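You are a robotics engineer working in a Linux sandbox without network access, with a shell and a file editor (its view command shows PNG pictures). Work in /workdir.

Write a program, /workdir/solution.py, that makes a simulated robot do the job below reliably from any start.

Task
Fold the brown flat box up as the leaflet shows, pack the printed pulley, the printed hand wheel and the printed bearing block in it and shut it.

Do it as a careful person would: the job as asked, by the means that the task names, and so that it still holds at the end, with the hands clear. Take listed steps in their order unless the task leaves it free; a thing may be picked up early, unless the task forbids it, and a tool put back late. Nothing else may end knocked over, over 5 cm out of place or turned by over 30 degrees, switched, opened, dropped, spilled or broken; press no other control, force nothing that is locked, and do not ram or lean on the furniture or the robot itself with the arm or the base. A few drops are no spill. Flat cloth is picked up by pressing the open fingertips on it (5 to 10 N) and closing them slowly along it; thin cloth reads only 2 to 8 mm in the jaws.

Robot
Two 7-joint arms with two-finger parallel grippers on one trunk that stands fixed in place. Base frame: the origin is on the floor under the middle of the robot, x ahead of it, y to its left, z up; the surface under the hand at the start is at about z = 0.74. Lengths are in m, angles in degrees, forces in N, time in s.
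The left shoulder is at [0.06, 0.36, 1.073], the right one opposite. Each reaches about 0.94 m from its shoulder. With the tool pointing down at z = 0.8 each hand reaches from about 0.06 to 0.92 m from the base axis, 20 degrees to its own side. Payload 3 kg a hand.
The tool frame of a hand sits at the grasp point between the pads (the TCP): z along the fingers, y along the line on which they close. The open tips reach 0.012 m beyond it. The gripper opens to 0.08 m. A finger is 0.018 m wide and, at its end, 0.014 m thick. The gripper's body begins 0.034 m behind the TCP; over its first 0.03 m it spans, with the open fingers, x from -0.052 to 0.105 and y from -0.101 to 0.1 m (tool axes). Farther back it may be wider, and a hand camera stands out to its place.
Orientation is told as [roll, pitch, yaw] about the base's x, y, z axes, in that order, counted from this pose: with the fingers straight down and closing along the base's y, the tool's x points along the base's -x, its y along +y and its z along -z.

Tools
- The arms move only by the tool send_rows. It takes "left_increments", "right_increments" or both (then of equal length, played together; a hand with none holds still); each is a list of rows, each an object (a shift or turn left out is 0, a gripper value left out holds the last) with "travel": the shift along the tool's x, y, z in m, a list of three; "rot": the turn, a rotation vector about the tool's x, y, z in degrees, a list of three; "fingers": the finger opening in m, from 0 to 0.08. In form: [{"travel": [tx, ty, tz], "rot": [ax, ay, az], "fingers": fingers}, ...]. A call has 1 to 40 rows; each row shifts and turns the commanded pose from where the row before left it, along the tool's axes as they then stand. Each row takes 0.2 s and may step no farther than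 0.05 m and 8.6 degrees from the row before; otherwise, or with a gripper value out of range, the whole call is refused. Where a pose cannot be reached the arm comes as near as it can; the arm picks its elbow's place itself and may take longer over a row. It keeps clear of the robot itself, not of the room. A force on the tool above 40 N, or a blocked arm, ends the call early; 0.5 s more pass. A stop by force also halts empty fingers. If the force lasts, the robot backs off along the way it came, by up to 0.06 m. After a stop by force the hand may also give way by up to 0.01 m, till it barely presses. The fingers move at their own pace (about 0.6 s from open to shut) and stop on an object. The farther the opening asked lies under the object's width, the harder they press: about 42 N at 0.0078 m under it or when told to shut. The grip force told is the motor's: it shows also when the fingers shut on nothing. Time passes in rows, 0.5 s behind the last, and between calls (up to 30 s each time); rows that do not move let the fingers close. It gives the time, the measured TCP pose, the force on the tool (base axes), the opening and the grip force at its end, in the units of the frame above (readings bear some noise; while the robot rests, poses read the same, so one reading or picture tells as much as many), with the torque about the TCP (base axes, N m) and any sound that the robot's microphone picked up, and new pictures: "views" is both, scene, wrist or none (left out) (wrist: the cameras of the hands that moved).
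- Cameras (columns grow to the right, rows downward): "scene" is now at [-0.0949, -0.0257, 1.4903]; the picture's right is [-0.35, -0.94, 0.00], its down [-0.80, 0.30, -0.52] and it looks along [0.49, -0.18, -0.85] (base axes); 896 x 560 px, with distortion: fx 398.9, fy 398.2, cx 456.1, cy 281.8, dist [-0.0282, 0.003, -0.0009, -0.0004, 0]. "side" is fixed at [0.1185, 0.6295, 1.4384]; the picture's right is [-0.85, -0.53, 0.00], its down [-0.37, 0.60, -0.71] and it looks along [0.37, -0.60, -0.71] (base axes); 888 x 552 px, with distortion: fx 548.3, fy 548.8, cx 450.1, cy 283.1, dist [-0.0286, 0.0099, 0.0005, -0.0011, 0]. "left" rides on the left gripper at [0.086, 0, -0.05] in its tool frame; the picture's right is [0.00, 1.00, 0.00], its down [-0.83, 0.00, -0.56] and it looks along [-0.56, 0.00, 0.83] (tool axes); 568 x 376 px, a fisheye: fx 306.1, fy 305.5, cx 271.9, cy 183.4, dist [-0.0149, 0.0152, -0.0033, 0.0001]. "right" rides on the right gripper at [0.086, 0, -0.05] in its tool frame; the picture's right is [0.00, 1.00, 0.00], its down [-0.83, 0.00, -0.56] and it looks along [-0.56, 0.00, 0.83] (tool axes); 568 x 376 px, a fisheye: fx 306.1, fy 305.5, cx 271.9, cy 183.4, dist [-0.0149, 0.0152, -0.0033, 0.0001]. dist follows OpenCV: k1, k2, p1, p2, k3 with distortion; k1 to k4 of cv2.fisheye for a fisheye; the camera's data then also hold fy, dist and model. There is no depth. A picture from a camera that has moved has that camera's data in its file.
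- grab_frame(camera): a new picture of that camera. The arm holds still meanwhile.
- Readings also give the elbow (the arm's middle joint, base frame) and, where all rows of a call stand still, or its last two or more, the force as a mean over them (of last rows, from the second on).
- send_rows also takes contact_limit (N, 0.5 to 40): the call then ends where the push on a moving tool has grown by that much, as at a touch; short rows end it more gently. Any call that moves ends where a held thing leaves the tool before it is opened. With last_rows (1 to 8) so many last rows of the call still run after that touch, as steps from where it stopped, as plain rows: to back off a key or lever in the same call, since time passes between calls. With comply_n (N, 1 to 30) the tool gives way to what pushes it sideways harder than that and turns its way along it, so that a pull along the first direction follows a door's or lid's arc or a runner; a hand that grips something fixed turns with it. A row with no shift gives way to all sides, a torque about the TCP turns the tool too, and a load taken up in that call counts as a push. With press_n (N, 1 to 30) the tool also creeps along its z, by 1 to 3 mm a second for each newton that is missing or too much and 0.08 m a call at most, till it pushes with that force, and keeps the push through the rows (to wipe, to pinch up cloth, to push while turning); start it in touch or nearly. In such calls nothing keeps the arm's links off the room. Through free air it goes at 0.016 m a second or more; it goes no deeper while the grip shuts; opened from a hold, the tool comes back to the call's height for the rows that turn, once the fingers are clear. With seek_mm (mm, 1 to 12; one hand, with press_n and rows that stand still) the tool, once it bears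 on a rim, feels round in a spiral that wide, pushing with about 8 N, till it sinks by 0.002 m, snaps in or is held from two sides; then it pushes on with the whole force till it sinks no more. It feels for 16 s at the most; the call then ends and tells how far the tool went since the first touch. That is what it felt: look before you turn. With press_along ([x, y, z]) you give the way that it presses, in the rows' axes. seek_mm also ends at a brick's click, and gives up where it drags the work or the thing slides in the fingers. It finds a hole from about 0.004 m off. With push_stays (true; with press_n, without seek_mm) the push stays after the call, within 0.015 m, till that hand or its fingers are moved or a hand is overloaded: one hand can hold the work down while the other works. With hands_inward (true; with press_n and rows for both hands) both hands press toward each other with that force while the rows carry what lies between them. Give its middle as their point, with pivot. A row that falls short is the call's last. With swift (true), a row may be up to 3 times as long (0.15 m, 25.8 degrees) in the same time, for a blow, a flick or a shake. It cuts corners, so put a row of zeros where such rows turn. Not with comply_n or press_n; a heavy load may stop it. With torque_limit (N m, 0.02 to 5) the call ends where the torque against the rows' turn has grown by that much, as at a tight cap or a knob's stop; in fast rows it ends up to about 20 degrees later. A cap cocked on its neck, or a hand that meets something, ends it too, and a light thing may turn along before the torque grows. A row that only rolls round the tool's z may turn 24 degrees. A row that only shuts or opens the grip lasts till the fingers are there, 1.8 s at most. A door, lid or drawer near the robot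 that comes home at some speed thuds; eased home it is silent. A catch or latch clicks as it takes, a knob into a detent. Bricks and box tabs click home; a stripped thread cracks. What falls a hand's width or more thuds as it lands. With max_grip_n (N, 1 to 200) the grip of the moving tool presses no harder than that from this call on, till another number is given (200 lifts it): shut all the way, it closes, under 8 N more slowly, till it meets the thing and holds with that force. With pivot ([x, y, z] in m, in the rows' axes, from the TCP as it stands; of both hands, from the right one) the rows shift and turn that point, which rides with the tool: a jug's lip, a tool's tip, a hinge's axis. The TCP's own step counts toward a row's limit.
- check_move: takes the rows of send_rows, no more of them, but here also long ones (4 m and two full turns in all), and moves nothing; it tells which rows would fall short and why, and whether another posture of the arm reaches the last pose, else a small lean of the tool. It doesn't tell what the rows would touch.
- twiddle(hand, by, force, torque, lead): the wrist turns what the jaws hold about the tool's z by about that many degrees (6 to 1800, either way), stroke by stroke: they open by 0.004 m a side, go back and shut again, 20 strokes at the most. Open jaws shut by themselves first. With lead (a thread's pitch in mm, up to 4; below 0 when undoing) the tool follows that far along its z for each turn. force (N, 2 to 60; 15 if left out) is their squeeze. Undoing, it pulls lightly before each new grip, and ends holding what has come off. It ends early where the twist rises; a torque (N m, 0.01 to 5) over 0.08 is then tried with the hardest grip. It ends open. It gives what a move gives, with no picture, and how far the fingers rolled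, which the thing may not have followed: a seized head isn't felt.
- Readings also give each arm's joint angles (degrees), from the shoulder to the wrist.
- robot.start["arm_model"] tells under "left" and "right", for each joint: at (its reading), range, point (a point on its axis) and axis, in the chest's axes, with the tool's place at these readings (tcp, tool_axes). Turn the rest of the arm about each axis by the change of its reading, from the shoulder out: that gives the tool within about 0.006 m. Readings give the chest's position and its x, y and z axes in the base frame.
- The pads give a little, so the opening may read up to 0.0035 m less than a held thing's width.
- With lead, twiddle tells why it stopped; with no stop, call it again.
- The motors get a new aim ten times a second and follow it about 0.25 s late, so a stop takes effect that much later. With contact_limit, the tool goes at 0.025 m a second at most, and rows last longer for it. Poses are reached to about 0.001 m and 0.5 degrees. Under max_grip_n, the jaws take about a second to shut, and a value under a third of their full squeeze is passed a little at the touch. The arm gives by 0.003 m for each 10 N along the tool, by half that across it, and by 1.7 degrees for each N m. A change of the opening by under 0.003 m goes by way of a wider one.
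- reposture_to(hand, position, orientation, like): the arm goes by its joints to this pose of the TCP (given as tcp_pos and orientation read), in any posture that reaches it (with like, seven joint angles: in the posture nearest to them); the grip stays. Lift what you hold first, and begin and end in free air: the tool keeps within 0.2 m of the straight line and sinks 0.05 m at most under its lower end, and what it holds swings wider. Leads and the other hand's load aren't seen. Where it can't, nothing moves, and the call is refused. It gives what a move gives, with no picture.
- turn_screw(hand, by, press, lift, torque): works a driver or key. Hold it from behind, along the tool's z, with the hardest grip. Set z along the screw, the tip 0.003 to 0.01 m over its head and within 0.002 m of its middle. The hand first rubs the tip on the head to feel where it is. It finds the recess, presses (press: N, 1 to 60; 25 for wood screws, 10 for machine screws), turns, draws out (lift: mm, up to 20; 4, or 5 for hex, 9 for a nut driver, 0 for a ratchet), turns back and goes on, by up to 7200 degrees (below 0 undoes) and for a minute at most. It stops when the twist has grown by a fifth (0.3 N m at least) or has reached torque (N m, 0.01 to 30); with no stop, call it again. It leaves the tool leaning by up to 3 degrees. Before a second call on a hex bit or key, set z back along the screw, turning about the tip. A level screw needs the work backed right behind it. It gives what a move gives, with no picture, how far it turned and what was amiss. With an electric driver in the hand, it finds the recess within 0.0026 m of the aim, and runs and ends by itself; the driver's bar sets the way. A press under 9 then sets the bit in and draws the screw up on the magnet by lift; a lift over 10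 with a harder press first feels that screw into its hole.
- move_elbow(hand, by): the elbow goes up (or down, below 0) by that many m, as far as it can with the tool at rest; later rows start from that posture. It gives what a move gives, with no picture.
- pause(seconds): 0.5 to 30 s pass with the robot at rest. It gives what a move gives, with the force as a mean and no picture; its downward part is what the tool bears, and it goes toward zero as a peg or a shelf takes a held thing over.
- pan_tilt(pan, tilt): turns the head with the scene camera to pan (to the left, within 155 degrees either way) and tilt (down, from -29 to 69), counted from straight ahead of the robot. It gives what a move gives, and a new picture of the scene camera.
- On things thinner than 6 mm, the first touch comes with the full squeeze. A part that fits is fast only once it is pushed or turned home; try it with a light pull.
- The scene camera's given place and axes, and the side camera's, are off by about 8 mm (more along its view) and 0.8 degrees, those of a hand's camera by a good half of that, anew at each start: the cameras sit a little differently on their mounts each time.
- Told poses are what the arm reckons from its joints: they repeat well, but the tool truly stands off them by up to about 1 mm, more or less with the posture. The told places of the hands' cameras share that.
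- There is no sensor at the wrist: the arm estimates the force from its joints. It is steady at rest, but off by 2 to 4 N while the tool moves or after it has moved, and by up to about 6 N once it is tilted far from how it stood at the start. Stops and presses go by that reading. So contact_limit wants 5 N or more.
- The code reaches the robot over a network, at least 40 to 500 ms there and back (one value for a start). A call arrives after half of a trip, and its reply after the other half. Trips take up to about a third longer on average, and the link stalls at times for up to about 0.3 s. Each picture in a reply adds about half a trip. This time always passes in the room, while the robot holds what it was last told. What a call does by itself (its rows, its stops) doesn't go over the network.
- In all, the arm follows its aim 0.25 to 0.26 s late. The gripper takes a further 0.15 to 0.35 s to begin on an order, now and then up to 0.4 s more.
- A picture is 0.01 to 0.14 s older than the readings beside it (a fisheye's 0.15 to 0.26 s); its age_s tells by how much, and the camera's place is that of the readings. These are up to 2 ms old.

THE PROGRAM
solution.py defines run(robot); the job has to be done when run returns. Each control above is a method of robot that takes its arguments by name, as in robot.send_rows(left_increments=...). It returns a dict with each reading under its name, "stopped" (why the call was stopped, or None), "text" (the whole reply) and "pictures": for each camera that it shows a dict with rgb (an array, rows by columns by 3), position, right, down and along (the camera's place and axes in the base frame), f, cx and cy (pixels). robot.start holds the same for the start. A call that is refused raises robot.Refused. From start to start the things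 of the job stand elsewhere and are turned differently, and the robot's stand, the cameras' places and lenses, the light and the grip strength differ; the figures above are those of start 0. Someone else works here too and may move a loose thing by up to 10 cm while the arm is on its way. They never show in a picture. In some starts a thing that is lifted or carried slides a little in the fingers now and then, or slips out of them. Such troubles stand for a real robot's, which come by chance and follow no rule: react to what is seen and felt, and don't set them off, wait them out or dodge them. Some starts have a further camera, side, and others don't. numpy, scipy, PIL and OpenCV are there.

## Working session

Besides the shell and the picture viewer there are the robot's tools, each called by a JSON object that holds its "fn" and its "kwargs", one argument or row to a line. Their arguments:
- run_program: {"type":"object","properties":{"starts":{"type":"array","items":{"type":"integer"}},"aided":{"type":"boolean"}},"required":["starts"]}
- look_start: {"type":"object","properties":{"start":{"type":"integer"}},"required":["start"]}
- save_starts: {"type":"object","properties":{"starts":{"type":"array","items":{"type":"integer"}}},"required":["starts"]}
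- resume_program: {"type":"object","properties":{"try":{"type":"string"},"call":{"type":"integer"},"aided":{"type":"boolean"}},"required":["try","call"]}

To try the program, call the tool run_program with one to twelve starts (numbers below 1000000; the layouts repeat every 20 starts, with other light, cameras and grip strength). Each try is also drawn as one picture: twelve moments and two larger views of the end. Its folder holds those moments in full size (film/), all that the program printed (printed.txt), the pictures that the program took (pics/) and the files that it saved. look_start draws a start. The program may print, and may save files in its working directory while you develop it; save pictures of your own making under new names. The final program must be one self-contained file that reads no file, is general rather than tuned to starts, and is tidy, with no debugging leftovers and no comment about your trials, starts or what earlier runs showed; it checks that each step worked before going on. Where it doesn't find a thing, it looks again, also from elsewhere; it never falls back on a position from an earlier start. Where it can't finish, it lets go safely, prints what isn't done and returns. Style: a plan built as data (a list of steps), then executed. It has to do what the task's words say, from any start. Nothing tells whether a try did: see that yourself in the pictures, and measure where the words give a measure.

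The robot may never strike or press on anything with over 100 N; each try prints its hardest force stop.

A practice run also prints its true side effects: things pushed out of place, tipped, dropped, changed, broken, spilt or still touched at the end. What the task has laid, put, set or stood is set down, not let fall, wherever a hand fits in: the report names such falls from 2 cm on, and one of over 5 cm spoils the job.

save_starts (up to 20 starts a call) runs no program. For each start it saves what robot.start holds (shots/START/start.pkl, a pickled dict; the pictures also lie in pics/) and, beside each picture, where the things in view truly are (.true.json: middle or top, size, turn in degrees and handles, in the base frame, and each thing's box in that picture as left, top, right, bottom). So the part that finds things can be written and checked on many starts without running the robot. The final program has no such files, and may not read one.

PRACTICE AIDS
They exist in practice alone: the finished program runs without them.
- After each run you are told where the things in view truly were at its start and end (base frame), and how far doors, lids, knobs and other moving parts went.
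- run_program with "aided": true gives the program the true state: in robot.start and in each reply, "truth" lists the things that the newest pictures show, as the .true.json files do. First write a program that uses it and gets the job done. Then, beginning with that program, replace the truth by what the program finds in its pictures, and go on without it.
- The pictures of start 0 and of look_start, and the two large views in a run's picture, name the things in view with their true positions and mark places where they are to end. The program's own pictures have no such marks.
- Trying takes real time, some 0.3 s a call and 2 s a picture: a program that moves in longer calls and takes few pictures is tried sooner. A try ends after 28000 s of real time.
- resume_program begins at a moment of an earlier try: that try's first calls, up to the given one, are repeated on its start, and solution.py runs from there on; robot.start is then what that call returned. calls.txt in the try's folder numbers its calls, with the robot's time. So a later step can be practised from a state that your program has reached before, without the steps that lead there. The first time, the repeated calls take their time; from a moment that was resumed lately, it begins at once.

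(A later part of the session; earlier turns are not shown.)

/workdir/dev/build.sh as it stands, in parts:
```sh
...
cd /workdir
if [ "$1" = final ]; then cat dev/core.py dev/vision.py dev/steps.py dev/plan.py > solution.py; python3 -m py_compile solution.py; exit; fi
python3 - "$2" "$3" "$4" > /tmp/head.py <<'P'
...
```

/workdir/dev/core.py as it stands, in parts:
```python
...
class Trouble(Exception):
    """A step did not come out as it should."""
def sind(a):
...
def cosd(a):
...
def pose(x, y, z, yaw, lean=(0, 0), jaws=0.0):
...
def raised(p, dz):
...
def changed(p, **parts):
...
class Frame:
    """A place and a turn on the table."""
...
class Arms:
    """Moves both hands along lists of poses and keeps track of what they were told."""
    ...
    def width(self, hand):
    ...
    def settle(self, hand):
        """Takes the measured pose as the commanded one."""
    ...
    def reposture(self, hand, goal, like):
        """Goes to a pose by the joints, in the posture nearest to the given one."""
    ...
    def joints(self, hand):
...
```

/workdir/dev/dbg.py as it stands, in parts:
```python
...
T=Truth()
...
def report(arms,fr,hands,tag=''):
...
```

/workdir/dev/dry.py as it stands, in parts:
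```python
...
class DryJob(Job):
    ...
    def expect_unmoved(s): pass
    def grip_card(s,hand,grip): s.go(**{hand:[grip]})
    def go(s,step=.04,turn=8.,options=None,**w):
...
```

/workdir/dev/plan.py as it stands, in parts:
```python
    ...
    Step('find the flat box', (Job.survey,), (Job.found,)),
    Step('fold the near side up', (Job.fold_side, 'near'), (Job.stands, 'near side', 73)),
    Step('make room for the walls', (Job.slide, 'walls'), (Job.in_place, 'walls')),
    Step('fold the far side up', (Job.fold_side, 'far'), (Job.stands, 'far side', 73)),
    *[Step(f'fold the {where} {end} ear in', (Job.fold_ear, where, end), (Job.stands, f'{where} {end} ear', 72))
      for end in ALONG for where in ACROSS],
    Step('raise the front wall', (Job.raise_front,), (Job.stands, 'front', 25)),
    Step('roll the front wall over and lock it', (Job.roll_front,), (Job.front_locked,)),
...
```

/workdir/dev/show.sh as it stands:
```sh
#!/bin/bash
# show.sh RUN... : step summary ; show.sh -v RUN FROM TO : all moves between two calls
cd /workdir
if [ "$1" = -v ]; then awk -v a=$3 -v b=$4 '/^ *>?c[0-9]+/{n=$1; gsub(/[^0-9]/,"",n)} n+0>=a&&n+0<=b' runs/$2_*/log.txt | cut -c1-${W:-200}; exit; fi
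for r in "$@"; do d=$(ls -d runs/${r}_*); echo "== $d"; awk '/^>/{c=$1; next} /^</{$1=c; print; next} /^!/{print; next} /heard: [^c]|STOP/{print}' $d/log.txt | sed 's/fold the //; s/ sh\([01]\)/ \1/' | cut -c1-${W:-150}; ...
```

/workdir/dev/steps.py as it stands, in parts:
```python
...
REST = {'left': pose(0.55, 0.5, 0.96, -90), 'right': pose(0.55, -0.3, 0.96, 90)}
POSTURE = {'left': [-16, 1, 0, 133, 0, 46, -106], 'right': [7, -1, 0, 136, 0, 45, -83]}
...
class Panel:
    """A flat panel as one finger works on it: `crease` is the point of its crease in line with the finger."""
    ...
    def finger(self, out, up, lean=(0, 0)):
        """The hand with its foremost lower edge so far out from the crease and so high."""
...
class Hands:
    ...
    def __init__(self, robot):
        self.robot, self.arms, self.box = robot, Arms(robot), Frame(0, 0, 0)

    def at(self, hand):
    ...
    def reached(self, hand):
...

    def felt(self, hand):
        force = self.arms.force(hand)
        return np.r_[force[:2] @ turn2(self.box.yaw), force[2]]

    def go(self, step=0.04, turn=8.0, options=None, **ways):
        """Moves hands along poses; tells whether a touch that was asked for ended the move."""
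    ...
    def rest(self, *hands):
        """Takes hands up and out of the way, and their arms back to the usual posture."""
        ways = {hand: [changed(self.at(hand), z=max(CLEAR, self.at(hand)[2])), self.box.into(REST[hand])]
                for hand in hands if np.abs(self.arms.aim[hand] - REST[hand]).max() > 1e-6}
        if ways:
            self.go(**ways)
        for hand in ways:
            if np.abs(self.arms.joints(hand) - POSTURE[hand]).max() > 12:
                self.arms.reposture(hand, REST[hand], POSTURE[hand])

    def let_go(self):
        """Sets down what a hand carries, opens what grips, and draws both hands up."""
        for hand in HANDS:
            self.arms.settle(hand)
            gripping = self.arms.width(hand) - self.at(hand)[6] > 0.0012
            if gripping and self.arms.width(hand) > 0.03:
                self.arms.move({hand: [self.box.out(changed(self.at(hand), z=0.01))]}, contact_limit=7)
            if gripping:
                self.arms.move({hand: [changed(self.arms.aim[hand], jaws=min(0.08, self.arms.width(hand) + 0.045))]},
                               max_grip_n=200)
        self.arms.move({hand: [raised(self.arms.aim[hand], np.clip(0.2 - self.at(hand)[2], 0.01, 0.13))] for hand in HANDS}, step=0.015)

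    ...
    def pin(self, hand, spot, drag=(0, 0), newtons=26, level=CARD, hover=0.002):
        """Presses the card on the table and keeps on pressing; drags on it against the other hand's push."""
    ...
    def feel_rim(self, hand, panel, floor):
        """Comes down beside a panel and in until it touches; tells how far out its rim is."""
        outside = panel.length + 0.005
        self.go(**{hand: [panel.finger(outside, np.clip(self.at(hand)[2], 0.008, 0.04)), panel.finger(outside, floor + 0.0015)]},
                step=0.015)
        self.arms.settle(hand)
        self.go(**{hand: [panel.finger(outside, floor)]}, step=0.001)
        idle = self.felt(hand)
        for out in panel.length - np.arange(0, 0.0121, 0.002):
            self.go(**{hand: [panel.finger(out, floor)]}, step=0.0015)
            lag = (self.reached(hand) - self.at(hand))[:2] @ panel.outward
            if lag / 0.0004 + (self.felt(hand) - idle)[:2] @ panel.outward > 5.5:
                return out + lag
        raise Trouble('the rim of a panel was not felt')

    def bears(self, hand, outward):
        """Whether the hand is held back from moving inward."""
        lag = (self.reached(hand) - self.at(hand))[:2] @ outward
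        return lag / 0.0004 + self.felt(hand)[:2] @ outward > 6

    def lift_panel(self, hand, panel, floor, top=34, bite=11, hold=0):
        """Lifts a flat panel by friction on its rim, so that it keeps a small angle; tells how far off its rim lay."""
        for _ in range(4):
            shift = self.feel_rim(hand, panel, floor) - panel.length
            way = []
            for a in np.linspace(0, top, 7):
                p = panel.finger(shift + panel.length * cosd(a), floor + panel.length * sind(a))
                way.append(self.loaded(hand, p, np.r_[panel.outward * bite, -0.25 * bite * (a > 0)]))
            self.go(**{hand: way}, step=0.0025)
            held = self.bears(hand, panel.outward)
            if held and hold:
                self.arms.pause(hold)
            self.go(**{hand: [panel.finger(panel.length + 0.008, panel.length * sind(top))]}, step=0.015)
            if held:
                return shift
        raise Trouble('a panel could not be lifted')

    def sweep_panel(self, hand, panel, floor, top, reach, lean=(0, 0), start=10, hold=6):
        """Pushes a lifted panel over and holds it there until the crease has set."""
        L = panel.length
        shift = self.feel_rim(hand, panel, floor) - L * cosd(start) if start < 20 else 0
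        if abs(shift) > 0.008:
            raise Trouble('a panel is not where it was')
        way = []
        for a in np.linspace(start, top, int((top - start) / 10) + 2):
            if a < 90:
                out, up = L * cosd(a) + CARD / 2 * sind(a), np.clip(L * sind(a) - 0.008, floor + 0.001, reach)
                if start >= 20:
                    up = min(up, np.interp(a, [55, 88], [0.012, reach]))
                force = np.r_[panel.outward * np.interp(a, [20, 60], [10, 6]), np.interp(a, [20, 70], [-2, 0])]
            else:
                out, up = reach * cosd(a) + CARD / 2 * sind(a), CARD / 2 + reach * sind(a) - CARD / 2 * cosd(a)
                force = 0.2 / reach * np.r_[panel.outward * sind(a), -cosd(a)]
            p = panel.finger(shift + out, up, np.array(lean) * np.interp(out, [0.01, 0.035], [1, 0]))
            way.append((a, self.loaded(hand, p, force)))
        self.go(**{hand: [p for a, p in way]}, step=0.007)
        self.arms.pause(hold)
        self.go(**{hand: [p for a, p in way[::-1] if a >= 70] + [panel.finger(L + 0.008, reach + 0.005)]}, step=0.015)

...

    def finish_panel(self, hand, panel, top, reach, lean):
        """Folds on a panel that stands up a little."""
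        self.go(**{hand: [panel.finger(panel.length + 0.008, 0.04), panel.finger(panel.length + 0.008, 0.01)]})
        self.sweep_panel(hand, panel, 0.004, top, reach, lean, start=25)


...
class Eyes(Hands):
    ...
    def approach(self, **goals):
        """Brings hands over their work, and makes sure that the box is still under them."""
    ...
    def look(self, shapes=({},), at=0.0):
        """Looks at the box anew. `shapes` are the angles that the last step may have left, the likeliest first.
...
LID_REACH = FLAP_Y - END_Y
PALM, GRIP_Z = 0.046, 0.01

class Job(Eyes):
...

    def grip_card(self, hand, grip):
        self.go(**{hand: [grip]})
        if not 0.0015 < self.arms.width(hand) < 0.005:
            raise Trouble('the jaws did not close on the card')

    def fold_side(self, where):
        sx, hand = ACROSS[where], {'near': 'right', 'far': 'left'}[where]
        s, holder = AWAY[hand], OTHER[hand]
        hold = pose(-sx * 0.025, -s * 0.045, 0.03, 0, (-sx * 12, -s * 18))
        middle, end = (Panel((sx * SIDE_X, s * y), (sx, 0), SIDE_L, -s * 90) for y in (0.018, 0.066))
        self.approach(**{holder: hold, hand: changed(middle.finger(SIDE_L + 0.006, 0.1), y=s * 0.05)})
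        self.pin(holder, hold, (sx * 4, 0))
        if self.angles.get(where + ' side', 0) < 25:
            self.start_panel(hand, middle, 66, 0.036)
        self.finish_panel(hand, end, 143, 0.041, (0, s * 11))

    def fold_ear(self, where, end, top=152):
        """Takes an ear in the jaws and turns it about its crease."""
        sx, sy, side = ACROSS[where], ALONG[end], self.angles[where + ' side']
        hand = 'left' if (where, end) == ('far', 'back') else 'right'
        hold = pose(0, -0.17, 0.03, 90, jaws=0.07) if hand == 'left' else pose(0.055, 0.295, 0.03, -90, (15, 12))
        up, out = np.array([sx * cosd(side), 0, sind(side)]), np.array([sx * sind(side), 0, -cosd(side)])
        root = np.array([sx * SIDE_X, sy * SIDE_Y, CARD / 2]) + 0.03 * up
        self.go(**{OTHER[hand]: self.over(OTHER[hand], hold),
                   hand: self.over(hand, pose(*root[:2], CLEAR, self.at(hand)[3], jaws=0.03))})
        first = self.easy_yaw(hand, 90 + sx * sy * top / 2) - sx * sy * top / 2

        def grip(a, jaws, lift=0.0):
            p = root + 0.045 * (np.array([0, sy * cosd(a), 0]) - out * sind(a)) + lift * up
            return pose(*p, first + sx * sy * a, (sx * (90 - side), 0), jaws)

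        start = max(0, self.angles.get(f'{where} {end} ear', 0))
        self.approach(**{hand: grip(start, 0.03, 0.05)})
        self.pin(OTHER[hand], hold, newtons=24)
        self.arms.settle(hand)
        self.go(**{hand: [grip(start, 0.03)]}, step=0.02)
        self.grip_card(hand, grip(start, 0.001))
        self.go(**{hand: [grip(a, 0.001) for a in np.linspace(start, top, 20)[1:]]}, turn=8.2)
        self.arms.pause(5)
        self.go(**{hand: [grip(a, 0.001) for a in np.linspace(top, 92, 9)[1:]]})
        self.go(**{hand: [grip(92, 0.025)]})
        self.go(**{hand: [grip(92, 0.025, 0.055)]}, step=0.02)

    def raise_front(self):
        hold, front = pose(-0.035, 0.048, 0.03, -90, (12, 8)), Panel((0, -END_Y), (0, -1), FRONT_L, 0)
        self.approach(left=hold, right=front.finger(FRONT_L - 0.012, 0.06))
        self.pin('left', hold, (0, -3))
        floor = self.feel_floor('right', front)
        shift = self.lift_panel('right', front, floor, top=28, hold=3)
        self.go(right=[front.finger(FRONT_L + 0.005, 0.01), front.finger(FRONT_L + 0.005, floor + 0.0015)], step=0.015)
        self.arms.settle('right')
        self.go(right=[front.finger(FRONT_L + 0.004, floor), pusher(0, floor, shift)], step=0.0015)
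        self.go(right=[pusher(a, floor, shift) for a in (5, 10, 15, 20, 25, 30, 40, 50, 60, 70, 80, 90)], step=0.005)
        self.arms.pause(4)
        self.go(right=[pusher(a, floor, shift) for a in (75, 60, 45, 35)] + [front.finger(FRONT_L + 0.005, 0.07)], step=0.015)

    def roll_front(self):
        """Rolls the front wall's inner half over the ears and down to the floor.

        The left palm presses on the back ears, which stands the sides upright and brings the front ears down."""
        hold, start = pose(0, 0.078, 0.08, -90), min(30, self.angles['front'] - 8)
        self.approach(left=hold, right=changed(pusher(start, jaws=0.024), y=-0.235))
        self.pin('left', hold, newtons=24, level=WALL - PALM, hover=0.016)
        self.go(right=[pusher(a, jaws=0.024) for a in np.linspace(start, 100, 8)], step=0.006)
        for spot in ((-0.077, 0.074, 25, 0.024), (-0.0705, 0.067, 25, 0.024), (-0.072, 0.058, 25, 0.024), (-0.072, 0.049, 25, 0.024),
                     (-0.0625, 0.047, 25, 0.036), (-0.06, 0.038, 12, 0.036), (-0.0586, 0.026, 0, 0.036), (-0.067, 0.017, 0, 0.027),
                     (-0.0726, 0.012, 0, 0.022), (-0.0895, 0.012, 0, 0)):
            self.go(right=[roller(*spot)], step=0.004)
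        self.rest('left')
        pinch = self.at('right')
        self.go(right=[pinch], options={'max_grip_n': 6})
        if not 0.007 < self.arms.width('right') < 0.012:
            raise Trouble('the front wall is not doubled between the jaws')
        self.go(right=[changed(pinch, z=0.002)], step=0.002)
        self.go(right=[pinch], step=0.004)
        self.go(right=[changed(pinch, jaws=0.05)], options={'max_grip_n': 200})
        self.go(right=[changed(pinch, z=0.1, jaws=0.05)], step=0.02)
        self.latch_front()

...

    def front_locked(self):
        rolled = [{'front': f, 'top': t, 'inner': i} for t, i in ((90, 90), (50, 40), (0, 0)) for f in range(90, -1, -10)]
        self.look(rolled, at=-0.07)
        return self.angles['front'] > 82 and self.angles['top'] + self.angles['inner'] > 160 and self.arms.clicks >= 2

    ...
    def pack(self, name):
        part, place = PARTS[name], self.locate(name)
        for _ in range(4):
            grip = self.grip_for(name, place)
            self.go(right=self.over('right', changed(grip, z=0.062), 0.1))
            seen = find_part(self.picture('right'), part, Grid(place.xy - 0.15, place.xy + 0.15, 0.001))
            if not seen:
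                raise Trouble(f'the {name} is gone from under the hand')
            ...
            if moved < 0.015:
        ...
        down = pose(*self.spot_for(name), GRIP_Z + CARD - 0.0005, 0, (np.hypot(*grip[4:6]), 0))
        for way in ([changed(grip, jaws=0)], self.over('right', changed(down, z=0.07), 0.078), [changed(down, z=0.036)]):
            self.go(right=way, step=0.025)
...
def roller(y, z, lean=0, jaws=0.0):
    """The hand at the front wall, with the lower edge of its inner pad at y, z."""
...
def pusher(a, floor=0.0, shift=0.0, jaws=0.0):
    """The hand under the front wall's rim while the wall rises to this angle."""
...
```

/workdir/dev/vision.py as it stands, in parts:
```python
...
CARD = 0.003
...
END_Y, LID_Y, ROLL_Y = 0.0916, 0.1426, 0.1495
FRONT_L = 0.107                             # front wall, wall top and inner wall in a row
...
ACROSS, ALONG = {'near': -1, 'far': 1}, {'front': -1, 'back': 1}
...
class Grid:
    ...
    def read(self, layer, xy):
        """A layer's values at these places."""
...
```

```bash
cd /workdir; dev/show.sh -v 047 187 300 | grep -v "feel_floor"
```

```text
  c187 t344 pin L[-35.0 48.1 4.2] e[3.0 -0.7 9.7] F[-0 -1 28]  | 
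  c191 t349 feel_rim R[0.5 -217.6 2.5] e[0.5 -0.5 0.0] F[1 -1 -0]  | 
  c192 t350 feel_rim R[-0.2 -216.3 1.3] e[-0.2 0.8 0.3] F[1 -0 -0]  | 
  c193 t351 feel_rim R[-0.2 -212.1 1.3] e[-0.2 0.0 0.3] F[1 -0 -0]  | 
  c194 t352 feel_rim R[-0.4 -211.3 1.3] e[-0.4 -1.2 0.3] F[0 -3 -0]  | 
  c195 t358 lift_panel R[1.0 -195.8 52.4] e[-0.0 -1.2 -0.8] F[0 -5 -0]  | fw=19 in=10 top=11
  c197 t362 lift_panel R[-0.3 -220.1 50.1] e[-0.3 0.0 -0.1] F[2 -1 -0]  | fw=4 in=-1 top=-1
  c198 t364 raise_front R[-0.2 -217.2 2.2] e[-0.2 -0.1 -0.3] F[1 -1 0]  | 
  c199 t365 raise_front R[0.4 -210.7 1.2] e[0.4 -1.4 0.2] F[1 -4 1]  | 
  c200 t373 raise_front R[0.5 -103.5 84.6] e[0.5 0.4 0.4] F[-2 -1 5]  | fw=62 in=12 top=48
  c202 t380 raise_front R[-0.4 -217.3 69.7] e[-0.4 -0.2 -0.3] F[-1 -1 0]  | fw=32 in=1 top=25
  c203 t384 rest L[126.8 369.9 221.4] e[0.4 -1.3 1.4] F[1 -2 0] R[53.2 -425.3 220.9] e[-1.4 0.2 0.9] F[-1 0 0]  | box=[-1 0 0] y-0 t0
  c206 t390 view R[26.2 -119.8 180.1] e[0.6 0.3 0.1] F[0 -2 -2] w80.0  | 
  c209 t394 rest R[53.2 -425.1 221.2] e[-1.5 0.4 1.2] F[-2 -2 0]  | 
< ok raise the front wall sh0.77 (0.456 0.120 5) err[-0 -1] -0.3 Lfe=82/88 fw=48/32
>c209 t394 roll the front wall over and lock it
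  c210 t398 roll_front L[0.0 77.5 80.4] e[0.0 -0.5 0.4] F[1 -2 1] R[0.2 -234.6 49.3] e[0.2 0.4 0.0] F[-0 -1 0] w23.9  | box=[-0 -1 0] y-0 t0
  c212 t400 pin L[0.7 78.4 22.7] e[0.7 0.4 0.2] F[0 -2 -1]  | 
  c213 t402 pin L[1.5 78.3 11.4] e[4.4 -1.3 12.4] F[2 -1 29]  | Lbe=89 Ls=77 Rbe=90
  c214 t402 pin L[2.2 78.1 11.4] e[3.5 -0.9 10.0] F[0 -3 24]  | Rs=76
  c215 t408 roll_front R[0.7 -99.5 77.2] e[0.7 -0.3 0.3] F[1 -3 2] w23.9  | Ls=78 fw=83 in=5 top=37
  c216 t410 roll_front R[0.7 -87.6 69.8] e[0.7 0.2 0.9] F[-1 -2 3] w24.2  | Lfe=94 Rfe=95 fw=86 in=9 top=46
  c217 t411 roll_front R[0.7 -81.2 64.2] e[0.7 0.2 2.3] F[-1 -1 8] w24.4  | Lfe=100 Rfe=102 fw=89 in=14 top=48
  c218 t412 roll_front R[0.6 -81.3 61.0] e[0.6 1.6 8.1] F[-3 1 21] w24.6  | Lbe=88 Ls=78 Rfe=102 Rs=77 fw=88 top=56
  c219 t413 roll_front R[1.6 -79.3 61.2] e[0.0 0.0 0.0] F[-2 0 5] w24.4 STOP stopped in row 3 (right hand): the force on the tool passed its limit at 44 N (the readings are from after the stop); the c
! roll the front wall over and lock it: a move was cut short: stopped in row 3 (right hand): the force on the tool passed its limit at 44 N (the readings are from after the stop); the commanded pose i
  c220 t416 let_go L[2.2 79.5 139.4] e[-0.5 0.8 -1.2] F[0 1 -0] R[1.2 -79.9 189.6] e[-0.4 -0.6 -1.5] F[0 -0 1] w23.9  | Lfe=88 Ls=76 Rfe=88 Rs=77 box=[-0 63 1] y-0 t0 fw=48 in=1 top=29
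  c221 t420 rest L[128.2 370.2 218.7] e[-0.2 0.7 -1.3] F[1 -0 -0] R[53.8 -426.5 220.5] e[-0.8 0.6 0.5] F[0 -2 -1]  | 
  c225 t427 view R[14.5 -16.8 181.1] e[-0.2 0.8 1.1] F[1 -0 1] w80.0  | 
  c228 t432 rest R[54.0 -427.2 219.7] e[-0.6 -0.2 -0.3] F[-0 -1 0]  | 
< FAIL roll the front wall over and lock it sh0.82 (0.451 0.184 5) err[-1 -1] -0.2 Lfe=82/88 top=13/29 in=18/1
>c229 t433 roll the front wall over and lock it
  c230 t437 roll_front L[-0.4 79.2 79.7] e[-0.4 1.2 -0.3] F[1 0 -1] R[-0.1 -235.5 48.6] e[-0.1 -0.5 -0.7] F[0 -1 0] w23.9  | box=[-1 -1 1] y-0 t0
  c232 t438 pin L[0.3 78.3 22.3] e[0.3 0.3 -0.2] F[0 -2 -0]  | 
  c233 t440 pin L[2.0 77.4 11.4] e[5.1 -1.7 12.4] F[2 -0 31]  | Ls=77 box=[-1 -1 0] y-0 t0
  c234 t441 pin L[2.4 77.6 11.4] e[3.5 -1.6 9.3] F[0 -2 24]  | Rs=76
  c235 t447 roll_front R[-0.9 -100.6 77.5] e[-0.9 -1.4 0.7] F[2 -3 0] w23.9  | fw=83 in=3 top=37
  c236 t448 roll_front R[-1.2 -88.6 70.2] e[-1.2 -0.8 1.2] F[0 -2 2] w24.2  | Lfe=93 Ls=78 Rfe=95 fw=87 in=8 top=45
  c237 t449 roll_front R[-1.0 -82.5 64.2] e[-1.0 -1.1 2.2] F[1 -1 6] w24.4  | Lfe=99 Rfe=101 fw=88 in=10 top=51
  c238 t450 roll_front R[-1.0 -82.5 60.7] e[-1.0 0.4 7.7] F[-1 -0 17] w24.6  | Ls=79 Rfe=102 Rs=77 fw=87 in=12 top=58
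  c239 t452 roll_front R[-1.3 -81.2 59.8] e[-1.3 1.6 15.9] F[-6 -2 37] w23.0  | Lfe=102 Rfe=105 fw=89 in=8 top=60
  c240 t453 roll_front R[-0.2 -79.0 61.2] e[0.0 0.0 0.0] F[2 -0 3] w30.6 STOP stopped in row 2 (right hand): the force on the tool passed its limit at 47 N (the readings are from after the stop); the 
! roll the front wall over and lock it: a move was cut short: stopped in row 2 (right hand): the force on the tool passed its limit at 47 N (the readings are from after the stop); the commanded pose i
  c241 t455 let_go L[2.2 78.5 139.4] e[0.1 0.4 -0.0] F[1 0 -0] R[0.6 -79.1 189.9] e[0.8 -0.1 -1.3] F[2 -1 0] w35.9  | Lfe=88 Ls=76 Rfe=88 Rs=77 box=[1 58 0] y-0 t0 fw=49 in=2 top=31
  c242 t458 rest L[127.7 306.7 219.2] e[0.6 1.1 -0.8] F[-0 -0 0] R[53.8 -491.6 219.6] e[-0.3 -0.5 -0.4] F[-1 -0 -1]  | 
  c246 t467 view R[2.4 -33.8 180.8] e[-0.7 0.7 0.8] F[-1 -1 -2] w79.4  | 
  c249 t471 rest R[54.3 -491.2 220.9] e[0.1 -0.0 0.9] F[-1 -1 0]  | 
< FAIL roll the front wall over and lock it sh0.78 (0.447 0.243 5) err[-0 -1] -0.3 Lbe=91/84 top=13/31 in=25/2
  c251 t474 let_go L[125.8 246.6 229.5] e[-0.3 0.0 -0.7] F[1 -1 -2] R[52.5 -550.2 230.3] e[0.2 -0.1 0.6] F[-2 -1 1]  | box=[-0 -1 0] y-0 t0
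! Not done: roll the front wall over and lock it
```

```bash
cd /workdir
cat > dev/x1.py <<'E'
_pause=Arms.pause
def pause(self,seconds):
    if seconds==6:
        j=T.job
        for k in range(6):
            j.go(left=[raised(j.at('left'),-0.003)],step=0.003)
            if j.felt('left')[2]>22: break
        _pause(self,7); report(self,j.box,['left'],'held')
    else: _pause(self,seconds)
Arms.pause=pause
E
EXTRA=dev/x1.py TRIES=1 dev/build.sh dev 4 043 65; head -3 runs/044_start2/calls.txt; grep -c . runs/044_start2/state.jsonl; cut -c1-40 runs/044_start2/state.jsonl runs/043_start2/state.jsonl| head -20
```

```text
1 3.2 s send_rows
2 4.3 s reposture_to
3 5.5 s pan_tilt
9
{"call": 66, "number": 3, "box": [0.4606
{"call": 102, "number": 4, "box": [0.455
{"call": 121, "number": 5, "box": [0.456
{"call": 140, "number": 6, "box": [0.456
{"call": 159, "number": 7, "box": [0.457
{"call": 181, "number": 8, "box": [0.457
{"call": 231, "number": 8, "box": [0.456
{"call": 257, "number": 8, "box": [0.457
{"call": 283, "number": 8, "box": [0.457
{"call": 0, "number": 0, "box": [0.0, 0.
{"call": 15, "number": 1, "box": [0.4668
{"call": 49, "number": 2, "box": [0.4679
{"call": 65, "number": 3, "box": [0.4606
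{"call": 77, "number": 3, "box": [0.4608
{"call": 89, "number": 3, "box": [0.4607
{"call": 100, "number": 3, "box": [0.460
```

{"fn": "resume_program", "kwargs": {
  "try": "043_start2",
  "call": 65,
  "aided": true
}}

```text
start 2: the program ran to its end; ended at 187 s after 45 calls; force stops 1, the hardest at 40 N; side effects: none; picture: runs/048_start2/film.png
truly, at the start (base frame, m): brown flat box middle [0.466, 0.125, 0.741], turned 25.0 degrees; printed pulley middle [0.415, -0.152, 0.75], turned 15.0 degrees; brown flat box inside top [0.465, 0.127, 0.743], turned 25.0 degrees; printed hand wheel middle [0.559, -0.13, 0.75], turned 149.0 degrees; printed bearing block middle [0.698, -0.115, 0.75], turned -3.0 degrees; brown flat box right side middle [0.568, 0.172, 0.741], turned to -0.0 degrees (shut 90.0, open 0.0); brown flat box right back ear middle [0.519, 0.278, 0.741], turned to 0.0 degrees (shut 90.0, open 0.0); brown flat box back wall middle [0.417, 0.232, 0.741], turned to -0.0 degrees (shut 90.0, open 0.0); brown flat box right front ear middle [0.616, 0.065, 0.741], turned to -0.0 degrees (shut 90.0, open 0.0); brown flat box front wall middle [0.514, 0.018, 0.741], turned to -0.0 degrees (shut 90.0, open 0.0); cloth tray middle [0.6, -0.36, 0.76], turned -90.0 degrees; brown flat box right lid wing middle [0.462, 0.379, 0.741], turned to 0.0 degrees (shut 90.0, open 0.0); brown flat box wall top middle [0.526, -0.008, 0.741], turned to -0.0 degrees (shut 90.0, open 0.0); brown flat box left side middle [0.364, 0.078, 0.741], turned to 0.0 degrees (shut 90.0, open 0.0); brown flat box lid middle [0.37, 0.334, 0.741], turned to -0.0 degrees (shut 90.0, open 0.0); brown flat box left back ear middle [0.315, 0.185, 0.741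], turned to 0.0 degrees (shut 90.0, open 0.0)
truly, at the end (base frame, m): brown flat box middle [0.441, 0.104, 0.742], turned 11.0 degrees; printed pulley middle [0.415, -0.152, 0.75], turned 15.0 degrees; brown flat box inside top [0.441, 0.105, 0.743], turned 11.0 degrees; printed hand wheel middle [0.559, -0.13, 0.75], turned 149.0 degrees; printed bearing block middle [0.698, -0.115, 0.75], turned -3.0 degrees; cloth tray middle [0.6, -0.36, 0.76], turned -90.0 degrees; brown flat box right lid wing middle [0.498, 0.351, 0.742], turned to 0.1 degrees (shut 90.0, open 0.0); brown flat box lid flap middle [0.379, 0.435, 0.742], turned to 0.0 degrees (shut 90.0, open 0.0); brown flat box lid middle [0.399, 0.329, 0.741], turned to 0.0 degrees (shut 90.0, open 0.0); brown flat box inner wall middle [0.473, -0.068, 0.742], turned to -0.0 degrees (shut 90.0, open 0.0); brown flat box right back ear middle [0.508, 0.235, 0.767], turned to -1.0 degrees (shut 90.0, open 0.0); brown flat box wall top middle [0.468, -0.04, 0.742], turned to -0.0 degrees (shut 90.0, open 0.0); brown flat box right front ear middle [0.551, 0.005, 0.767], turned to -1.2 degrees (shut 90.0, open 0.0); brown flat box front wall middle [0.463, -0.011, 0.742], turned to 0.3 degrees (shut 90.0, open 0.0); brown flat box left front ear middle [0.371, -0.029, 0.766], turned to 0.0 degrees (shut 90.0, open 0.0); brown flat box back wall middle [0.419, 0.219, 0.742], turned to -0.0 degrees (shut 90.0, open 0.0)
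truly, parts that move: brown flat box right side turns from 90 (shut) to 0 (open) degrees: -0 at the start, -0 to 141.7 on the way, 84.1 at the end; brown flat box right back ear turns from 90 (shut) to 0 (open) degrees: 0 at the start, -14.8 to 0.1 on the way, -1 at the end; brown flat box back wall turns from 90 (shut) to 0 (open) degrees: -0 at the start, -0 to 0.1 on the way, -0 at the end; brown flat box right front ear turns from 90 (shut) to 0 (open) degrees: -0 at the start, -1.2 to 0.1 on the way, -1.2 at the end; brown flat box front wall turns from 90 (shut) to 0 (open) degrees: -0 at the start, -0 to 0.5 on the way, 0.3 at the end; brown flat box right lid wing turns from 90 (shut) to 0 (open) degrees: 0 at the start, 0 to 0.1 on the way, 0.1 at the end; brown flat box wall top turns from 90 (shut) to 0 (open) degrees: -0 at the start, -0 to -0 on the way, -0 at the end; brown flat box left side turns from 90 (shut) to 0 (open) degrees: 0 at the start, 0 to 75.5 on the way, 74.8 at the end
fold the far side up: a move was cut short: stopped in row 3 (right hand): the force on the tool passed its limit at 40 N (the readings are from after the stop); the commanded pose is now the measured one
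The box is folded, packed and shut.
```

```bash
cd /workdir; dev/show.sh -v 048 65 300 | grep -v "feel_floor"
```

```text
>c66 t115 fold the far side up
  c67 t119 fold_side R[-24.5 -43.9 31.6] e[0.5 1.1 1.6] F[-0 -0 -1] L[157.6 50.6 98.7] e[0.1 0.6 -1.3] F[1 -1 2]  | Ls=76 box=[-1 -0 1] y-0 t0
  c69 t120 pin R[-25.3 -44.2 11.0] e[-0.3 0.8 -0.0] F[0 -1 0]  | 
  c70 t121 pin R[-25.2 -44.2 6.2] e[0.8 3.3 8.0] F[2 3 15]  | box=[-1 -0 0] y-0 t0
  c71 t122 pin R[-25.3 -44.2 6.1] e[-0.5 2.6 10.3] F[-3 -1 21]  | 
  c72 t123 pin R[-25.3 -44.2 6.1] e[-0.2 3.4 12.2] F[-2 0 25]  | 
  c73 t124 start_panel L[158.1 18.6 39.2] e[0.6 0.6 -0.8] F[1 -0 1]  | 
  c77 t128 feel_rim L[156.2 18.1 2.8] e[-0.3 0.1 0.1] F[0 -0 0]  | 
  c78 t129 feel_rim L[156.2 17.8 1.9] e[-0.3 -0.2 0.7] F[2 1 0]  | 
  c79 t130 feel_rim L[151.3 17.4 1.4] e[-0.2 -0.6 0.2] F[1 -1 0]  | 
  c80 t131 feel_rim L[149.6 17.4 2.1] e[0.1 -0.6 0.9] F[2 -1 0]  | 
  c81 t132 feel_rim L[149.2 17.8 2.0] e[1.7 -0.2 0.8] F[6 -2 1]  | 
  c82 t137 lift_panel L[139.0 19.9 29.5] e[3.1 1.6 0.2] F[8 3 0]  | Rs=33 box=[-2 -0 0] y1 t0
  c83 t138 lift_panel L[159.4 17.5 28.6] e[-0.1 -0.5 -0.1] F[0 -0 1]  | Rs=10
  c84 t140 feel_rim L[156.8 17.2 1.9] e[0.3 -0.8 -0.8] F[-0 -1 0]  | 
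  c85 t141 feel_rim L[156.2 18.4 1.2] e[-0.3 0.4 -0.0] F[-0 -1 0]  | 
  c86 t142 feel_rim L[150.7 18.3 1.4] e[-0.8 0.3 0.2] F[1 -1 -2]  | 
  c87 t143 feel_rim L[149.1 17.8 1.0] e[-0.4 -0.2 -0.2] F[1 -1 -1]  | 
  c88 t144 feel_rim L[147.3 17.7 1.5] e[-0.2 -0.3 0.3] F[2 -1 -1]  | 
  c89 t145 feel_rim L[146.7 18.0 2.1] e[1.2 -0.0 0.9] F[5 -3 -1]  | Rs=12
  c90 t148 sweep_panel L[118.3 19.2 38.0] e[2.6 0.9 2.9] F[8 1 5]  | Rs=64 box=[-3 1 0] y2 t0
  c92 t152 sweep_panel L[159.1 18.3 41.3] e[-0.4 0.3 0.3] F[-0 -1 0]  | Rs=33
  c93 t153 finish_panel L[159.8 66.7 10.8] e[0.3 0.7 0.8] F[1 -0 -0]  | 
  c94 t158 sweep_panel L[67.1 66.4 30.7] e[0.8 0.0 3.6] F[1 -1 8]  | Rs=130 box=[-6 2 0] y4 t0
  c95 t159 pause L[66.4 66.3 28.0] e[0.1 -0.1 3.9] F[1 -1 7]  | Rs=134
  c96 t159 pause L[67.1 66.5 26.1] e[0.8 0.1 5.0] F[1 -1 10]  | 
  c97 t160 pause L[67.3 66.4 24.1] e[1.0 0.1 6.0] F[0 -0 12]  | Rbe=-3 Rs=136
  c98 t161 pause L[67.7 66.2 22.5] e[1.4 -0.1 7.4] F[-0 0 15]  | Rbe=-5 Rs=138
  c99 t162 pause L[67.7 66.1 20.6] e[1.4 -0.2 8.5] F[1 -2 16]  | Rbe=-9 Rs=139
  c100 t162 pause L[68.6 66.5 18.3] e[2.3 0.2 9.2] F[2 -2 17]  | Rbe=-12 Rs=141
  c101 t170 held L[69.1 66.6 17.6] e[2.8 0.3 8.5] F[2 -1 16]  | Rbe=-15 Rs=142
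  c102 t171 sweep_panel L[69.8 67.1 24.5] e[0.0 0.0 0.0] F[4 2 2] STOP stopped in row 3 (right hand): the force on the tool passed its limit at 40 N (the readings are from after the stop); the command
! fold the far side up: a move was cut short: stopped in row 3 (right hand): the force on the tool passed its limit at 40 N (the readings are from after the stop); the commanded pose is now the measur
  c103 t172 let_go R[-24.3 -40.4 14.8] e[0.8 1.1 4.2] F[-0 5 18] w52.2  | Rs=114 box=[-11 -12 0] y9 t0
  c104 t175 let_go L[69.4 67.1 152.4] e[-0.4 0.0 -2.1] F[0 0 0] R[-25.0 -44.9 135.6] e[0.1 -3.4 -5.0] F[2 -1 0] w54.1  | Ls=75 Rs=84 box=[-20 -16 1] y11 t0
  c105 t179 rest L[88.3 380.4 219.1] e[-1.1 0.5 -0.9] F[0 -1 -0] R[89.0 -422.1 215.5] e[-0.3 -2.0 -4.5] F[1 -1 -1]  | 
  c107 t183 view R[2.3 -24.0 175.2] e[-0.1 -3.1 -4.8] F[-1 0 1] w79.8  | Rfe=-1
  c110 t187 rest R[88.5 -423.8 215.9] e[-0.8 -3.7 -4.1] F[-1 0 -0]  | 
< ok fold the far side up sh0.81 (0.442 0.104 11) err[-1 0] 0.4 Rs=85/84
! The box is folded, packed and shut.
```

```bash
cd /workdir && grep -A22 -E "^-- (101|102|103) " runs/048_start2/text.txt | grep -E "^--|_tcp|ft_f|width|grasp|stopped" | cut -c1-150
```

```text
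-- 101 pause 
left_tcp_pos: [0.5297, 0.1889, 0.7694]
left_ft_force: [2.5, -1.3, 16.1]
left_ft_torque: [0.15, 0.11, -0.14]
left_gripper_width: 0.0
left_grasp_force: 24.6
right_tcp_pos: [0.4329, 0.0721, 0.7572]
right_ft_force: [-1.6, -0.5, 25.6]
right_gripper_width: 0.0
right_grasp_force: 24.3
-- 102 send_rows 
left_tcp_pos: [0.5304, 0.1894, 0.7763]
left_ft_force: [3.8, 2.4, 2.5]
left_ft_torque: [0.38, 0.07, -0.2]
left_gripper_width: 0.0
left_grasp_force: 25.4
right_tcp_pos: [0.4331, 0.0748, 0.7617]
right_ft_force: [-3.2, -9.1, 19.7]
right_gripper_width: 0.0092
right_grasp_force: 3.5
--
-- 103 send_rows 
left_tcp_pos: [0.5299, 0.1895, 0.7751]
left_ft_force: [2.8, 0.7, 2.1]
left_ft_torque: [0.03, 0.16, -0.08]
left_gripper_width: 0.0
left_grasp_force: 24.7
right_tcp_pos: [0.4338, 0.0759, 0.7659]
right_ft_force: [-0.4, 4.6, 18.1]
right_gripper_width: 0.0522
right_grasp_force: 0.0
```

```bash
cd /workdir
python3 - <<'P'
s=open('dev/steps.py').read()
def rep(a,b):
    global s
    assert s.count(a)==1,(s.count(a),a)
    s=s.replace(a,b)
rep("self.robot, self.arms, self.box = robot, Arms(robot), Frame(0, 0, 0)","self.robot, self.arms, self.box, self.gripper = robot, Arms(robot), Frame(0, 0, 0), None")
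rep("""        for hand in ways:
            if np.abs(self.arms.joints(hand) - POSTURE[hand]).max() > 12:
                self.arms.reposture(hand, REST[hand], POSTURE[hand])
""","""        self.gripper = None
        for hand in ways:
            if np.abs(self.arms.joints(hand) - POSTURE[hand]).max() > 12 or np.abs(self.lag(hand)).max() > 0.003:
                self.arms.reposture(hand, REST[hand], POSTURE[hand])
""")
rep("""    def felt(self, hand):""","""    def lag(self, hand):
        return (self.reached(hand) - self.at(hand))[:3]

    def felt(self, hand):""")
rep("lag = (self.reached(hand) - self.at(hand))[:2] @ panel.outward","lag = self.lag(hand)[:2] @ panel.outward")
rep("""        lag = (self.reached(hand) - self.at(hand))[:2] @ outward
        return lag / 0.0004 + self.felt(hand)[:2] @ outward > 6""","""        return (self.lag(hand) / 0.0004 + self.felt(hand))[:2] @ outward > 6""")
rep("gripping = self.arms.width(hand) - self.at(hand)[6] > 0.0012","gripping = hand == self.gripper and self.arms.width(hand) - self.at(hand)[6] > 0.0012")
rep("""    def grip_card(self, hand, grip):
        self.go(**{hand: [grip]})
        if not 0.0015 < self.arms.width(hand) < 0.005:
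            raise Trouble('the jaws did not close on the card')
""","""    def grip_card(self, hand, grip, thickness=CARD):
        self.gripper = hand
        self.go(**{hand: [grip]})
        if not -0.002 < self.arms.width(hand) - thickness < 0.003:
            raise Trouble('the jaws did not close on the card as they should')
""")
rep("""    def sweep_panel(self, hand, panel, floor, top, reach, lean=(0, 0), start=10, hold=6):
        \"\"\"Pushes a lifted panel over and holds it there until the crease has set.\"\"\"""","""    def sweep_panel(self, hand, panel, floor, top, reach, lean=(0, 0), start=10, hold=6, firmly=False):
        \"\"\"Pushes a lifted panel over and holds it there until the crease has set; `firmly` presses it to its stop.\"\"\"""")
rep("""                out, up = reach * cosd(a) + CARD / 2 * sind(a), CARD / 2 + reach * sind(a) - CARD / 2 * cosd(a)
""","""                out, up = reach * cosd(a) + CARD / 2 * sind(a), CARD / 2 + reach * sind(a) - CARD / 2 * cosd(a)
                out -= firmly * np.interp(a, [100, top], [0, 0.005])
""")
rep("""        self.arms.pause(hold)
        self.go(**{hand: [p for a, p in way[::-1] if a >= 70]""","""        for _ in range(4 * firmly):
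            if self.lag(hand)[2] < 0.005:
                self.go(**{hand: [raised(self.at(hand), -0.0025)]}, step=0.0025)
        self.arms.pause(hold)
        self.go(**{hand: [way[-1][1]]}, step=0.003)
        self.go(**{hand: [p for a, p in way[::-1] if a >= 70]""")
rep("""    def finish_panel(self, hand, panel, top, reach, lean):""","""    def finish_panel(self, hand, panel, top, reach, lean, **how):""")
rep("self.sweep_panel(hand, panel, 0.004, top, reach, lean, start=25)","self.sweep_panel(hand, panel, 0.004, top, reach, lean, start=25, **how)")
rep("self.finish_panel(hand, end, 143, 0.041, (0, s * 11))","self.finish_panel(hand, end, 140, 0.041, (0, s * 11), hold=9, firmly=True)")
rep('''    def fold_ear(self, where, end, top=152):
        """Takes an ear in the jaws and turns it about its crease."""
        sx, sy, side = ACROSS[where], ALONG[end], self.angles[where + ' side']''','''    def fold_ear(self, where, end):
        """Takes an ear in the jaws and turns it about its crease; the front ears keep some spring against their wall."""
        sx, sy, side, top = ACROSS[where], ALONG[end], self.angles[where + ' side'], {'front': 138, 'back': 152}[end]''')
a=s.index("    def roll_front(self):"); b=s.index("        self.go(right=[changed(pinch, z=0.002)], step=0.002)")
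s=s[:a]+'''    def roll_front(self):
        """Rolls the front wall's inner half over the ears and down to the floor.

        The wall's top presses the ears down, which stands the sides upright; easing off lets the ears slip under it."""
        start = min(30, self.angles['front'] - 15)
        self.approach(left=FLOOR_HOLD, right=changed(pusher(start, jaws=0.024), y=-0.235))
        self.pin('left', FLOOR_HOLD, (0, -3))
        self.arms.settle('right')
        self.go(right=[pusher(a, jaws=0.024) for a in np.linspace(start, 100, 8)], step=0.006)
        for y, z in ((-0.077, 0.074), (-0.072, 0.067), (-0.08, 0.063), (-0.078, 0.055), (-0.077, 0.048), (-0.076, 0.055), (-0.0745, 0.049)):
            self.go(right=[roller(y, z, 25, 0.024)], step=0.004)
        self.rest('left')
        for spot in ((-0.0625, 0.047, 25, 0.036), (-0.06, 0.038, 12, 0.036), (-0.0586, 0.026, 0, 0.036), (-0.067, 0.017, 0, 0.027),
                     (-0.0726, 0.012, 0, 0.022)):
            if self.lag('right')[2] > 0.009:
                raise Trouble('the inner wall sits on the ears')
            self.go(right=[roller(*spot)], step=0.004)
        pinch = roller(-0.0895, 0.012)
        self.grip_card('right', pinch, 3 * CARD)
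        self.go(right=[pinch], options={'max_grip_n': 6})
'''+s[b:]
rep("""        hold, front = pose(-0.035, 0.048, 0.03, -90, (12, 8)), Panel((0, -END_Y), (0, -1), FRONT_L, 0)
        self.approach(left=hold, right=front.finger(FRONT_L - 0.012, 0.06))
        self.pin('left', hold, (0, -3))""","""        front = Panel((0, -END_Y), (0, -1), FRONT_L, 0)
        self.approach(left=FLOOR_HOLD, right=front.finger(FRONT_L - 0.012, 0.06))
        self.pin('left', FLOOR_HOLD, (0, -3))""")
rep("PALM, GRIP_Z = 0.046, 0.01","GRIP_Z = 0.01\nFLOOR_HOLD = pose(-0.035, 0.048, 0.03, -90, (12, 8))")
rep("""        self.go(**{hand: [grip]})
        if not -0.002""","""        self.go(**{hand: [grip]}, step=0.004)
        if not -0.002""")
rep("""        for way in ([changed(grip, jaws=0)], self.over""","""        self.gripper = 'right'
        for way in ([changed(grip, jaws=0)], self.over""")
rep("""    def front_locked(self):
        rolled = [{'front': f, 'top': t, 'inner': i} for t, i in ((90, 90), (50, 40), (0, 0)) for f in range(90, -1, -10)]
        self.look(rolled, at=-0.07)
""","""    def front_raised(self):
        self.look([{'front': f, 'top': t} for t in (0, 25, 50) for f in range(60, -1, -10)], at=-0.12)
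        return self.angles['front'] > 22

    def front_locked(self):
        rolled = [{'front': f, 'top': t, 'inner': i} for t, i in ((90, 90), (50, 0), (25, 0), (50, 40)) for f in range(90, -1, -10)]
        self.look(rolled, at=-0.07)
""")
open('dev/steps.py','w').write(s)
p=open('dev/plan.py').read()
p=p.replace("(Job.stands, 'front', 25)","(Job.front_raised,)").replace("f'{where} {end} ear', 72)","f'{where} {end} ear', 68)").replace("side', 73)","side', 76)")
open('dev/plan.py','w').write(p)
P
python3 dev/t_all.py "[2,0,5,11]" && TRIES=2 dev/build.sh dev 13
```

```text
Traceback (most recent call last):
  File "/workdir/dev/t_all.py", line 29, in <module>
    do('raise',j.raise_front,-.12); j.angles['front']=42; do('roll',j.roll_front); j.angles['near side']=89
                                                          ~~^^^^^^^^^^^^^^^^^^^^^
  File "/workdir/dev/t_all.py", line 18, in do
    fn(); j.rest(*HANDS); o=short(f)
    ~~^^
  File "<string>", line 914, in roll_front
TypeError: DryJob.grip_card() takes 3 positional arguments but 4 were given
```

```bash
cd /workdir && sed -i "s/def grip_card(s,hand,grip):/def grip_card(s,hand,grip,t=0):/" dev/dry.py && python3 dev/t_all.py "[2,0,5,11]" && TRIES=2 dev/build.sh dev 13
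```

```text
2 [0.46 0.12] [ 0.47 -0.07] [ 0.47 -0.01] fwing: f7
0 [0.4  0.15] [ 0.42 -0.07] [ 0.47 -0.07] fwing: f7
5 [0.46 0.16] [ 0.47 -0.07] [ 0.47 -0.07] fwing: f7
11 [0.46 0.12] [ 0.47 -0.07] [ 0.47 -0.07] fwing: f7
```

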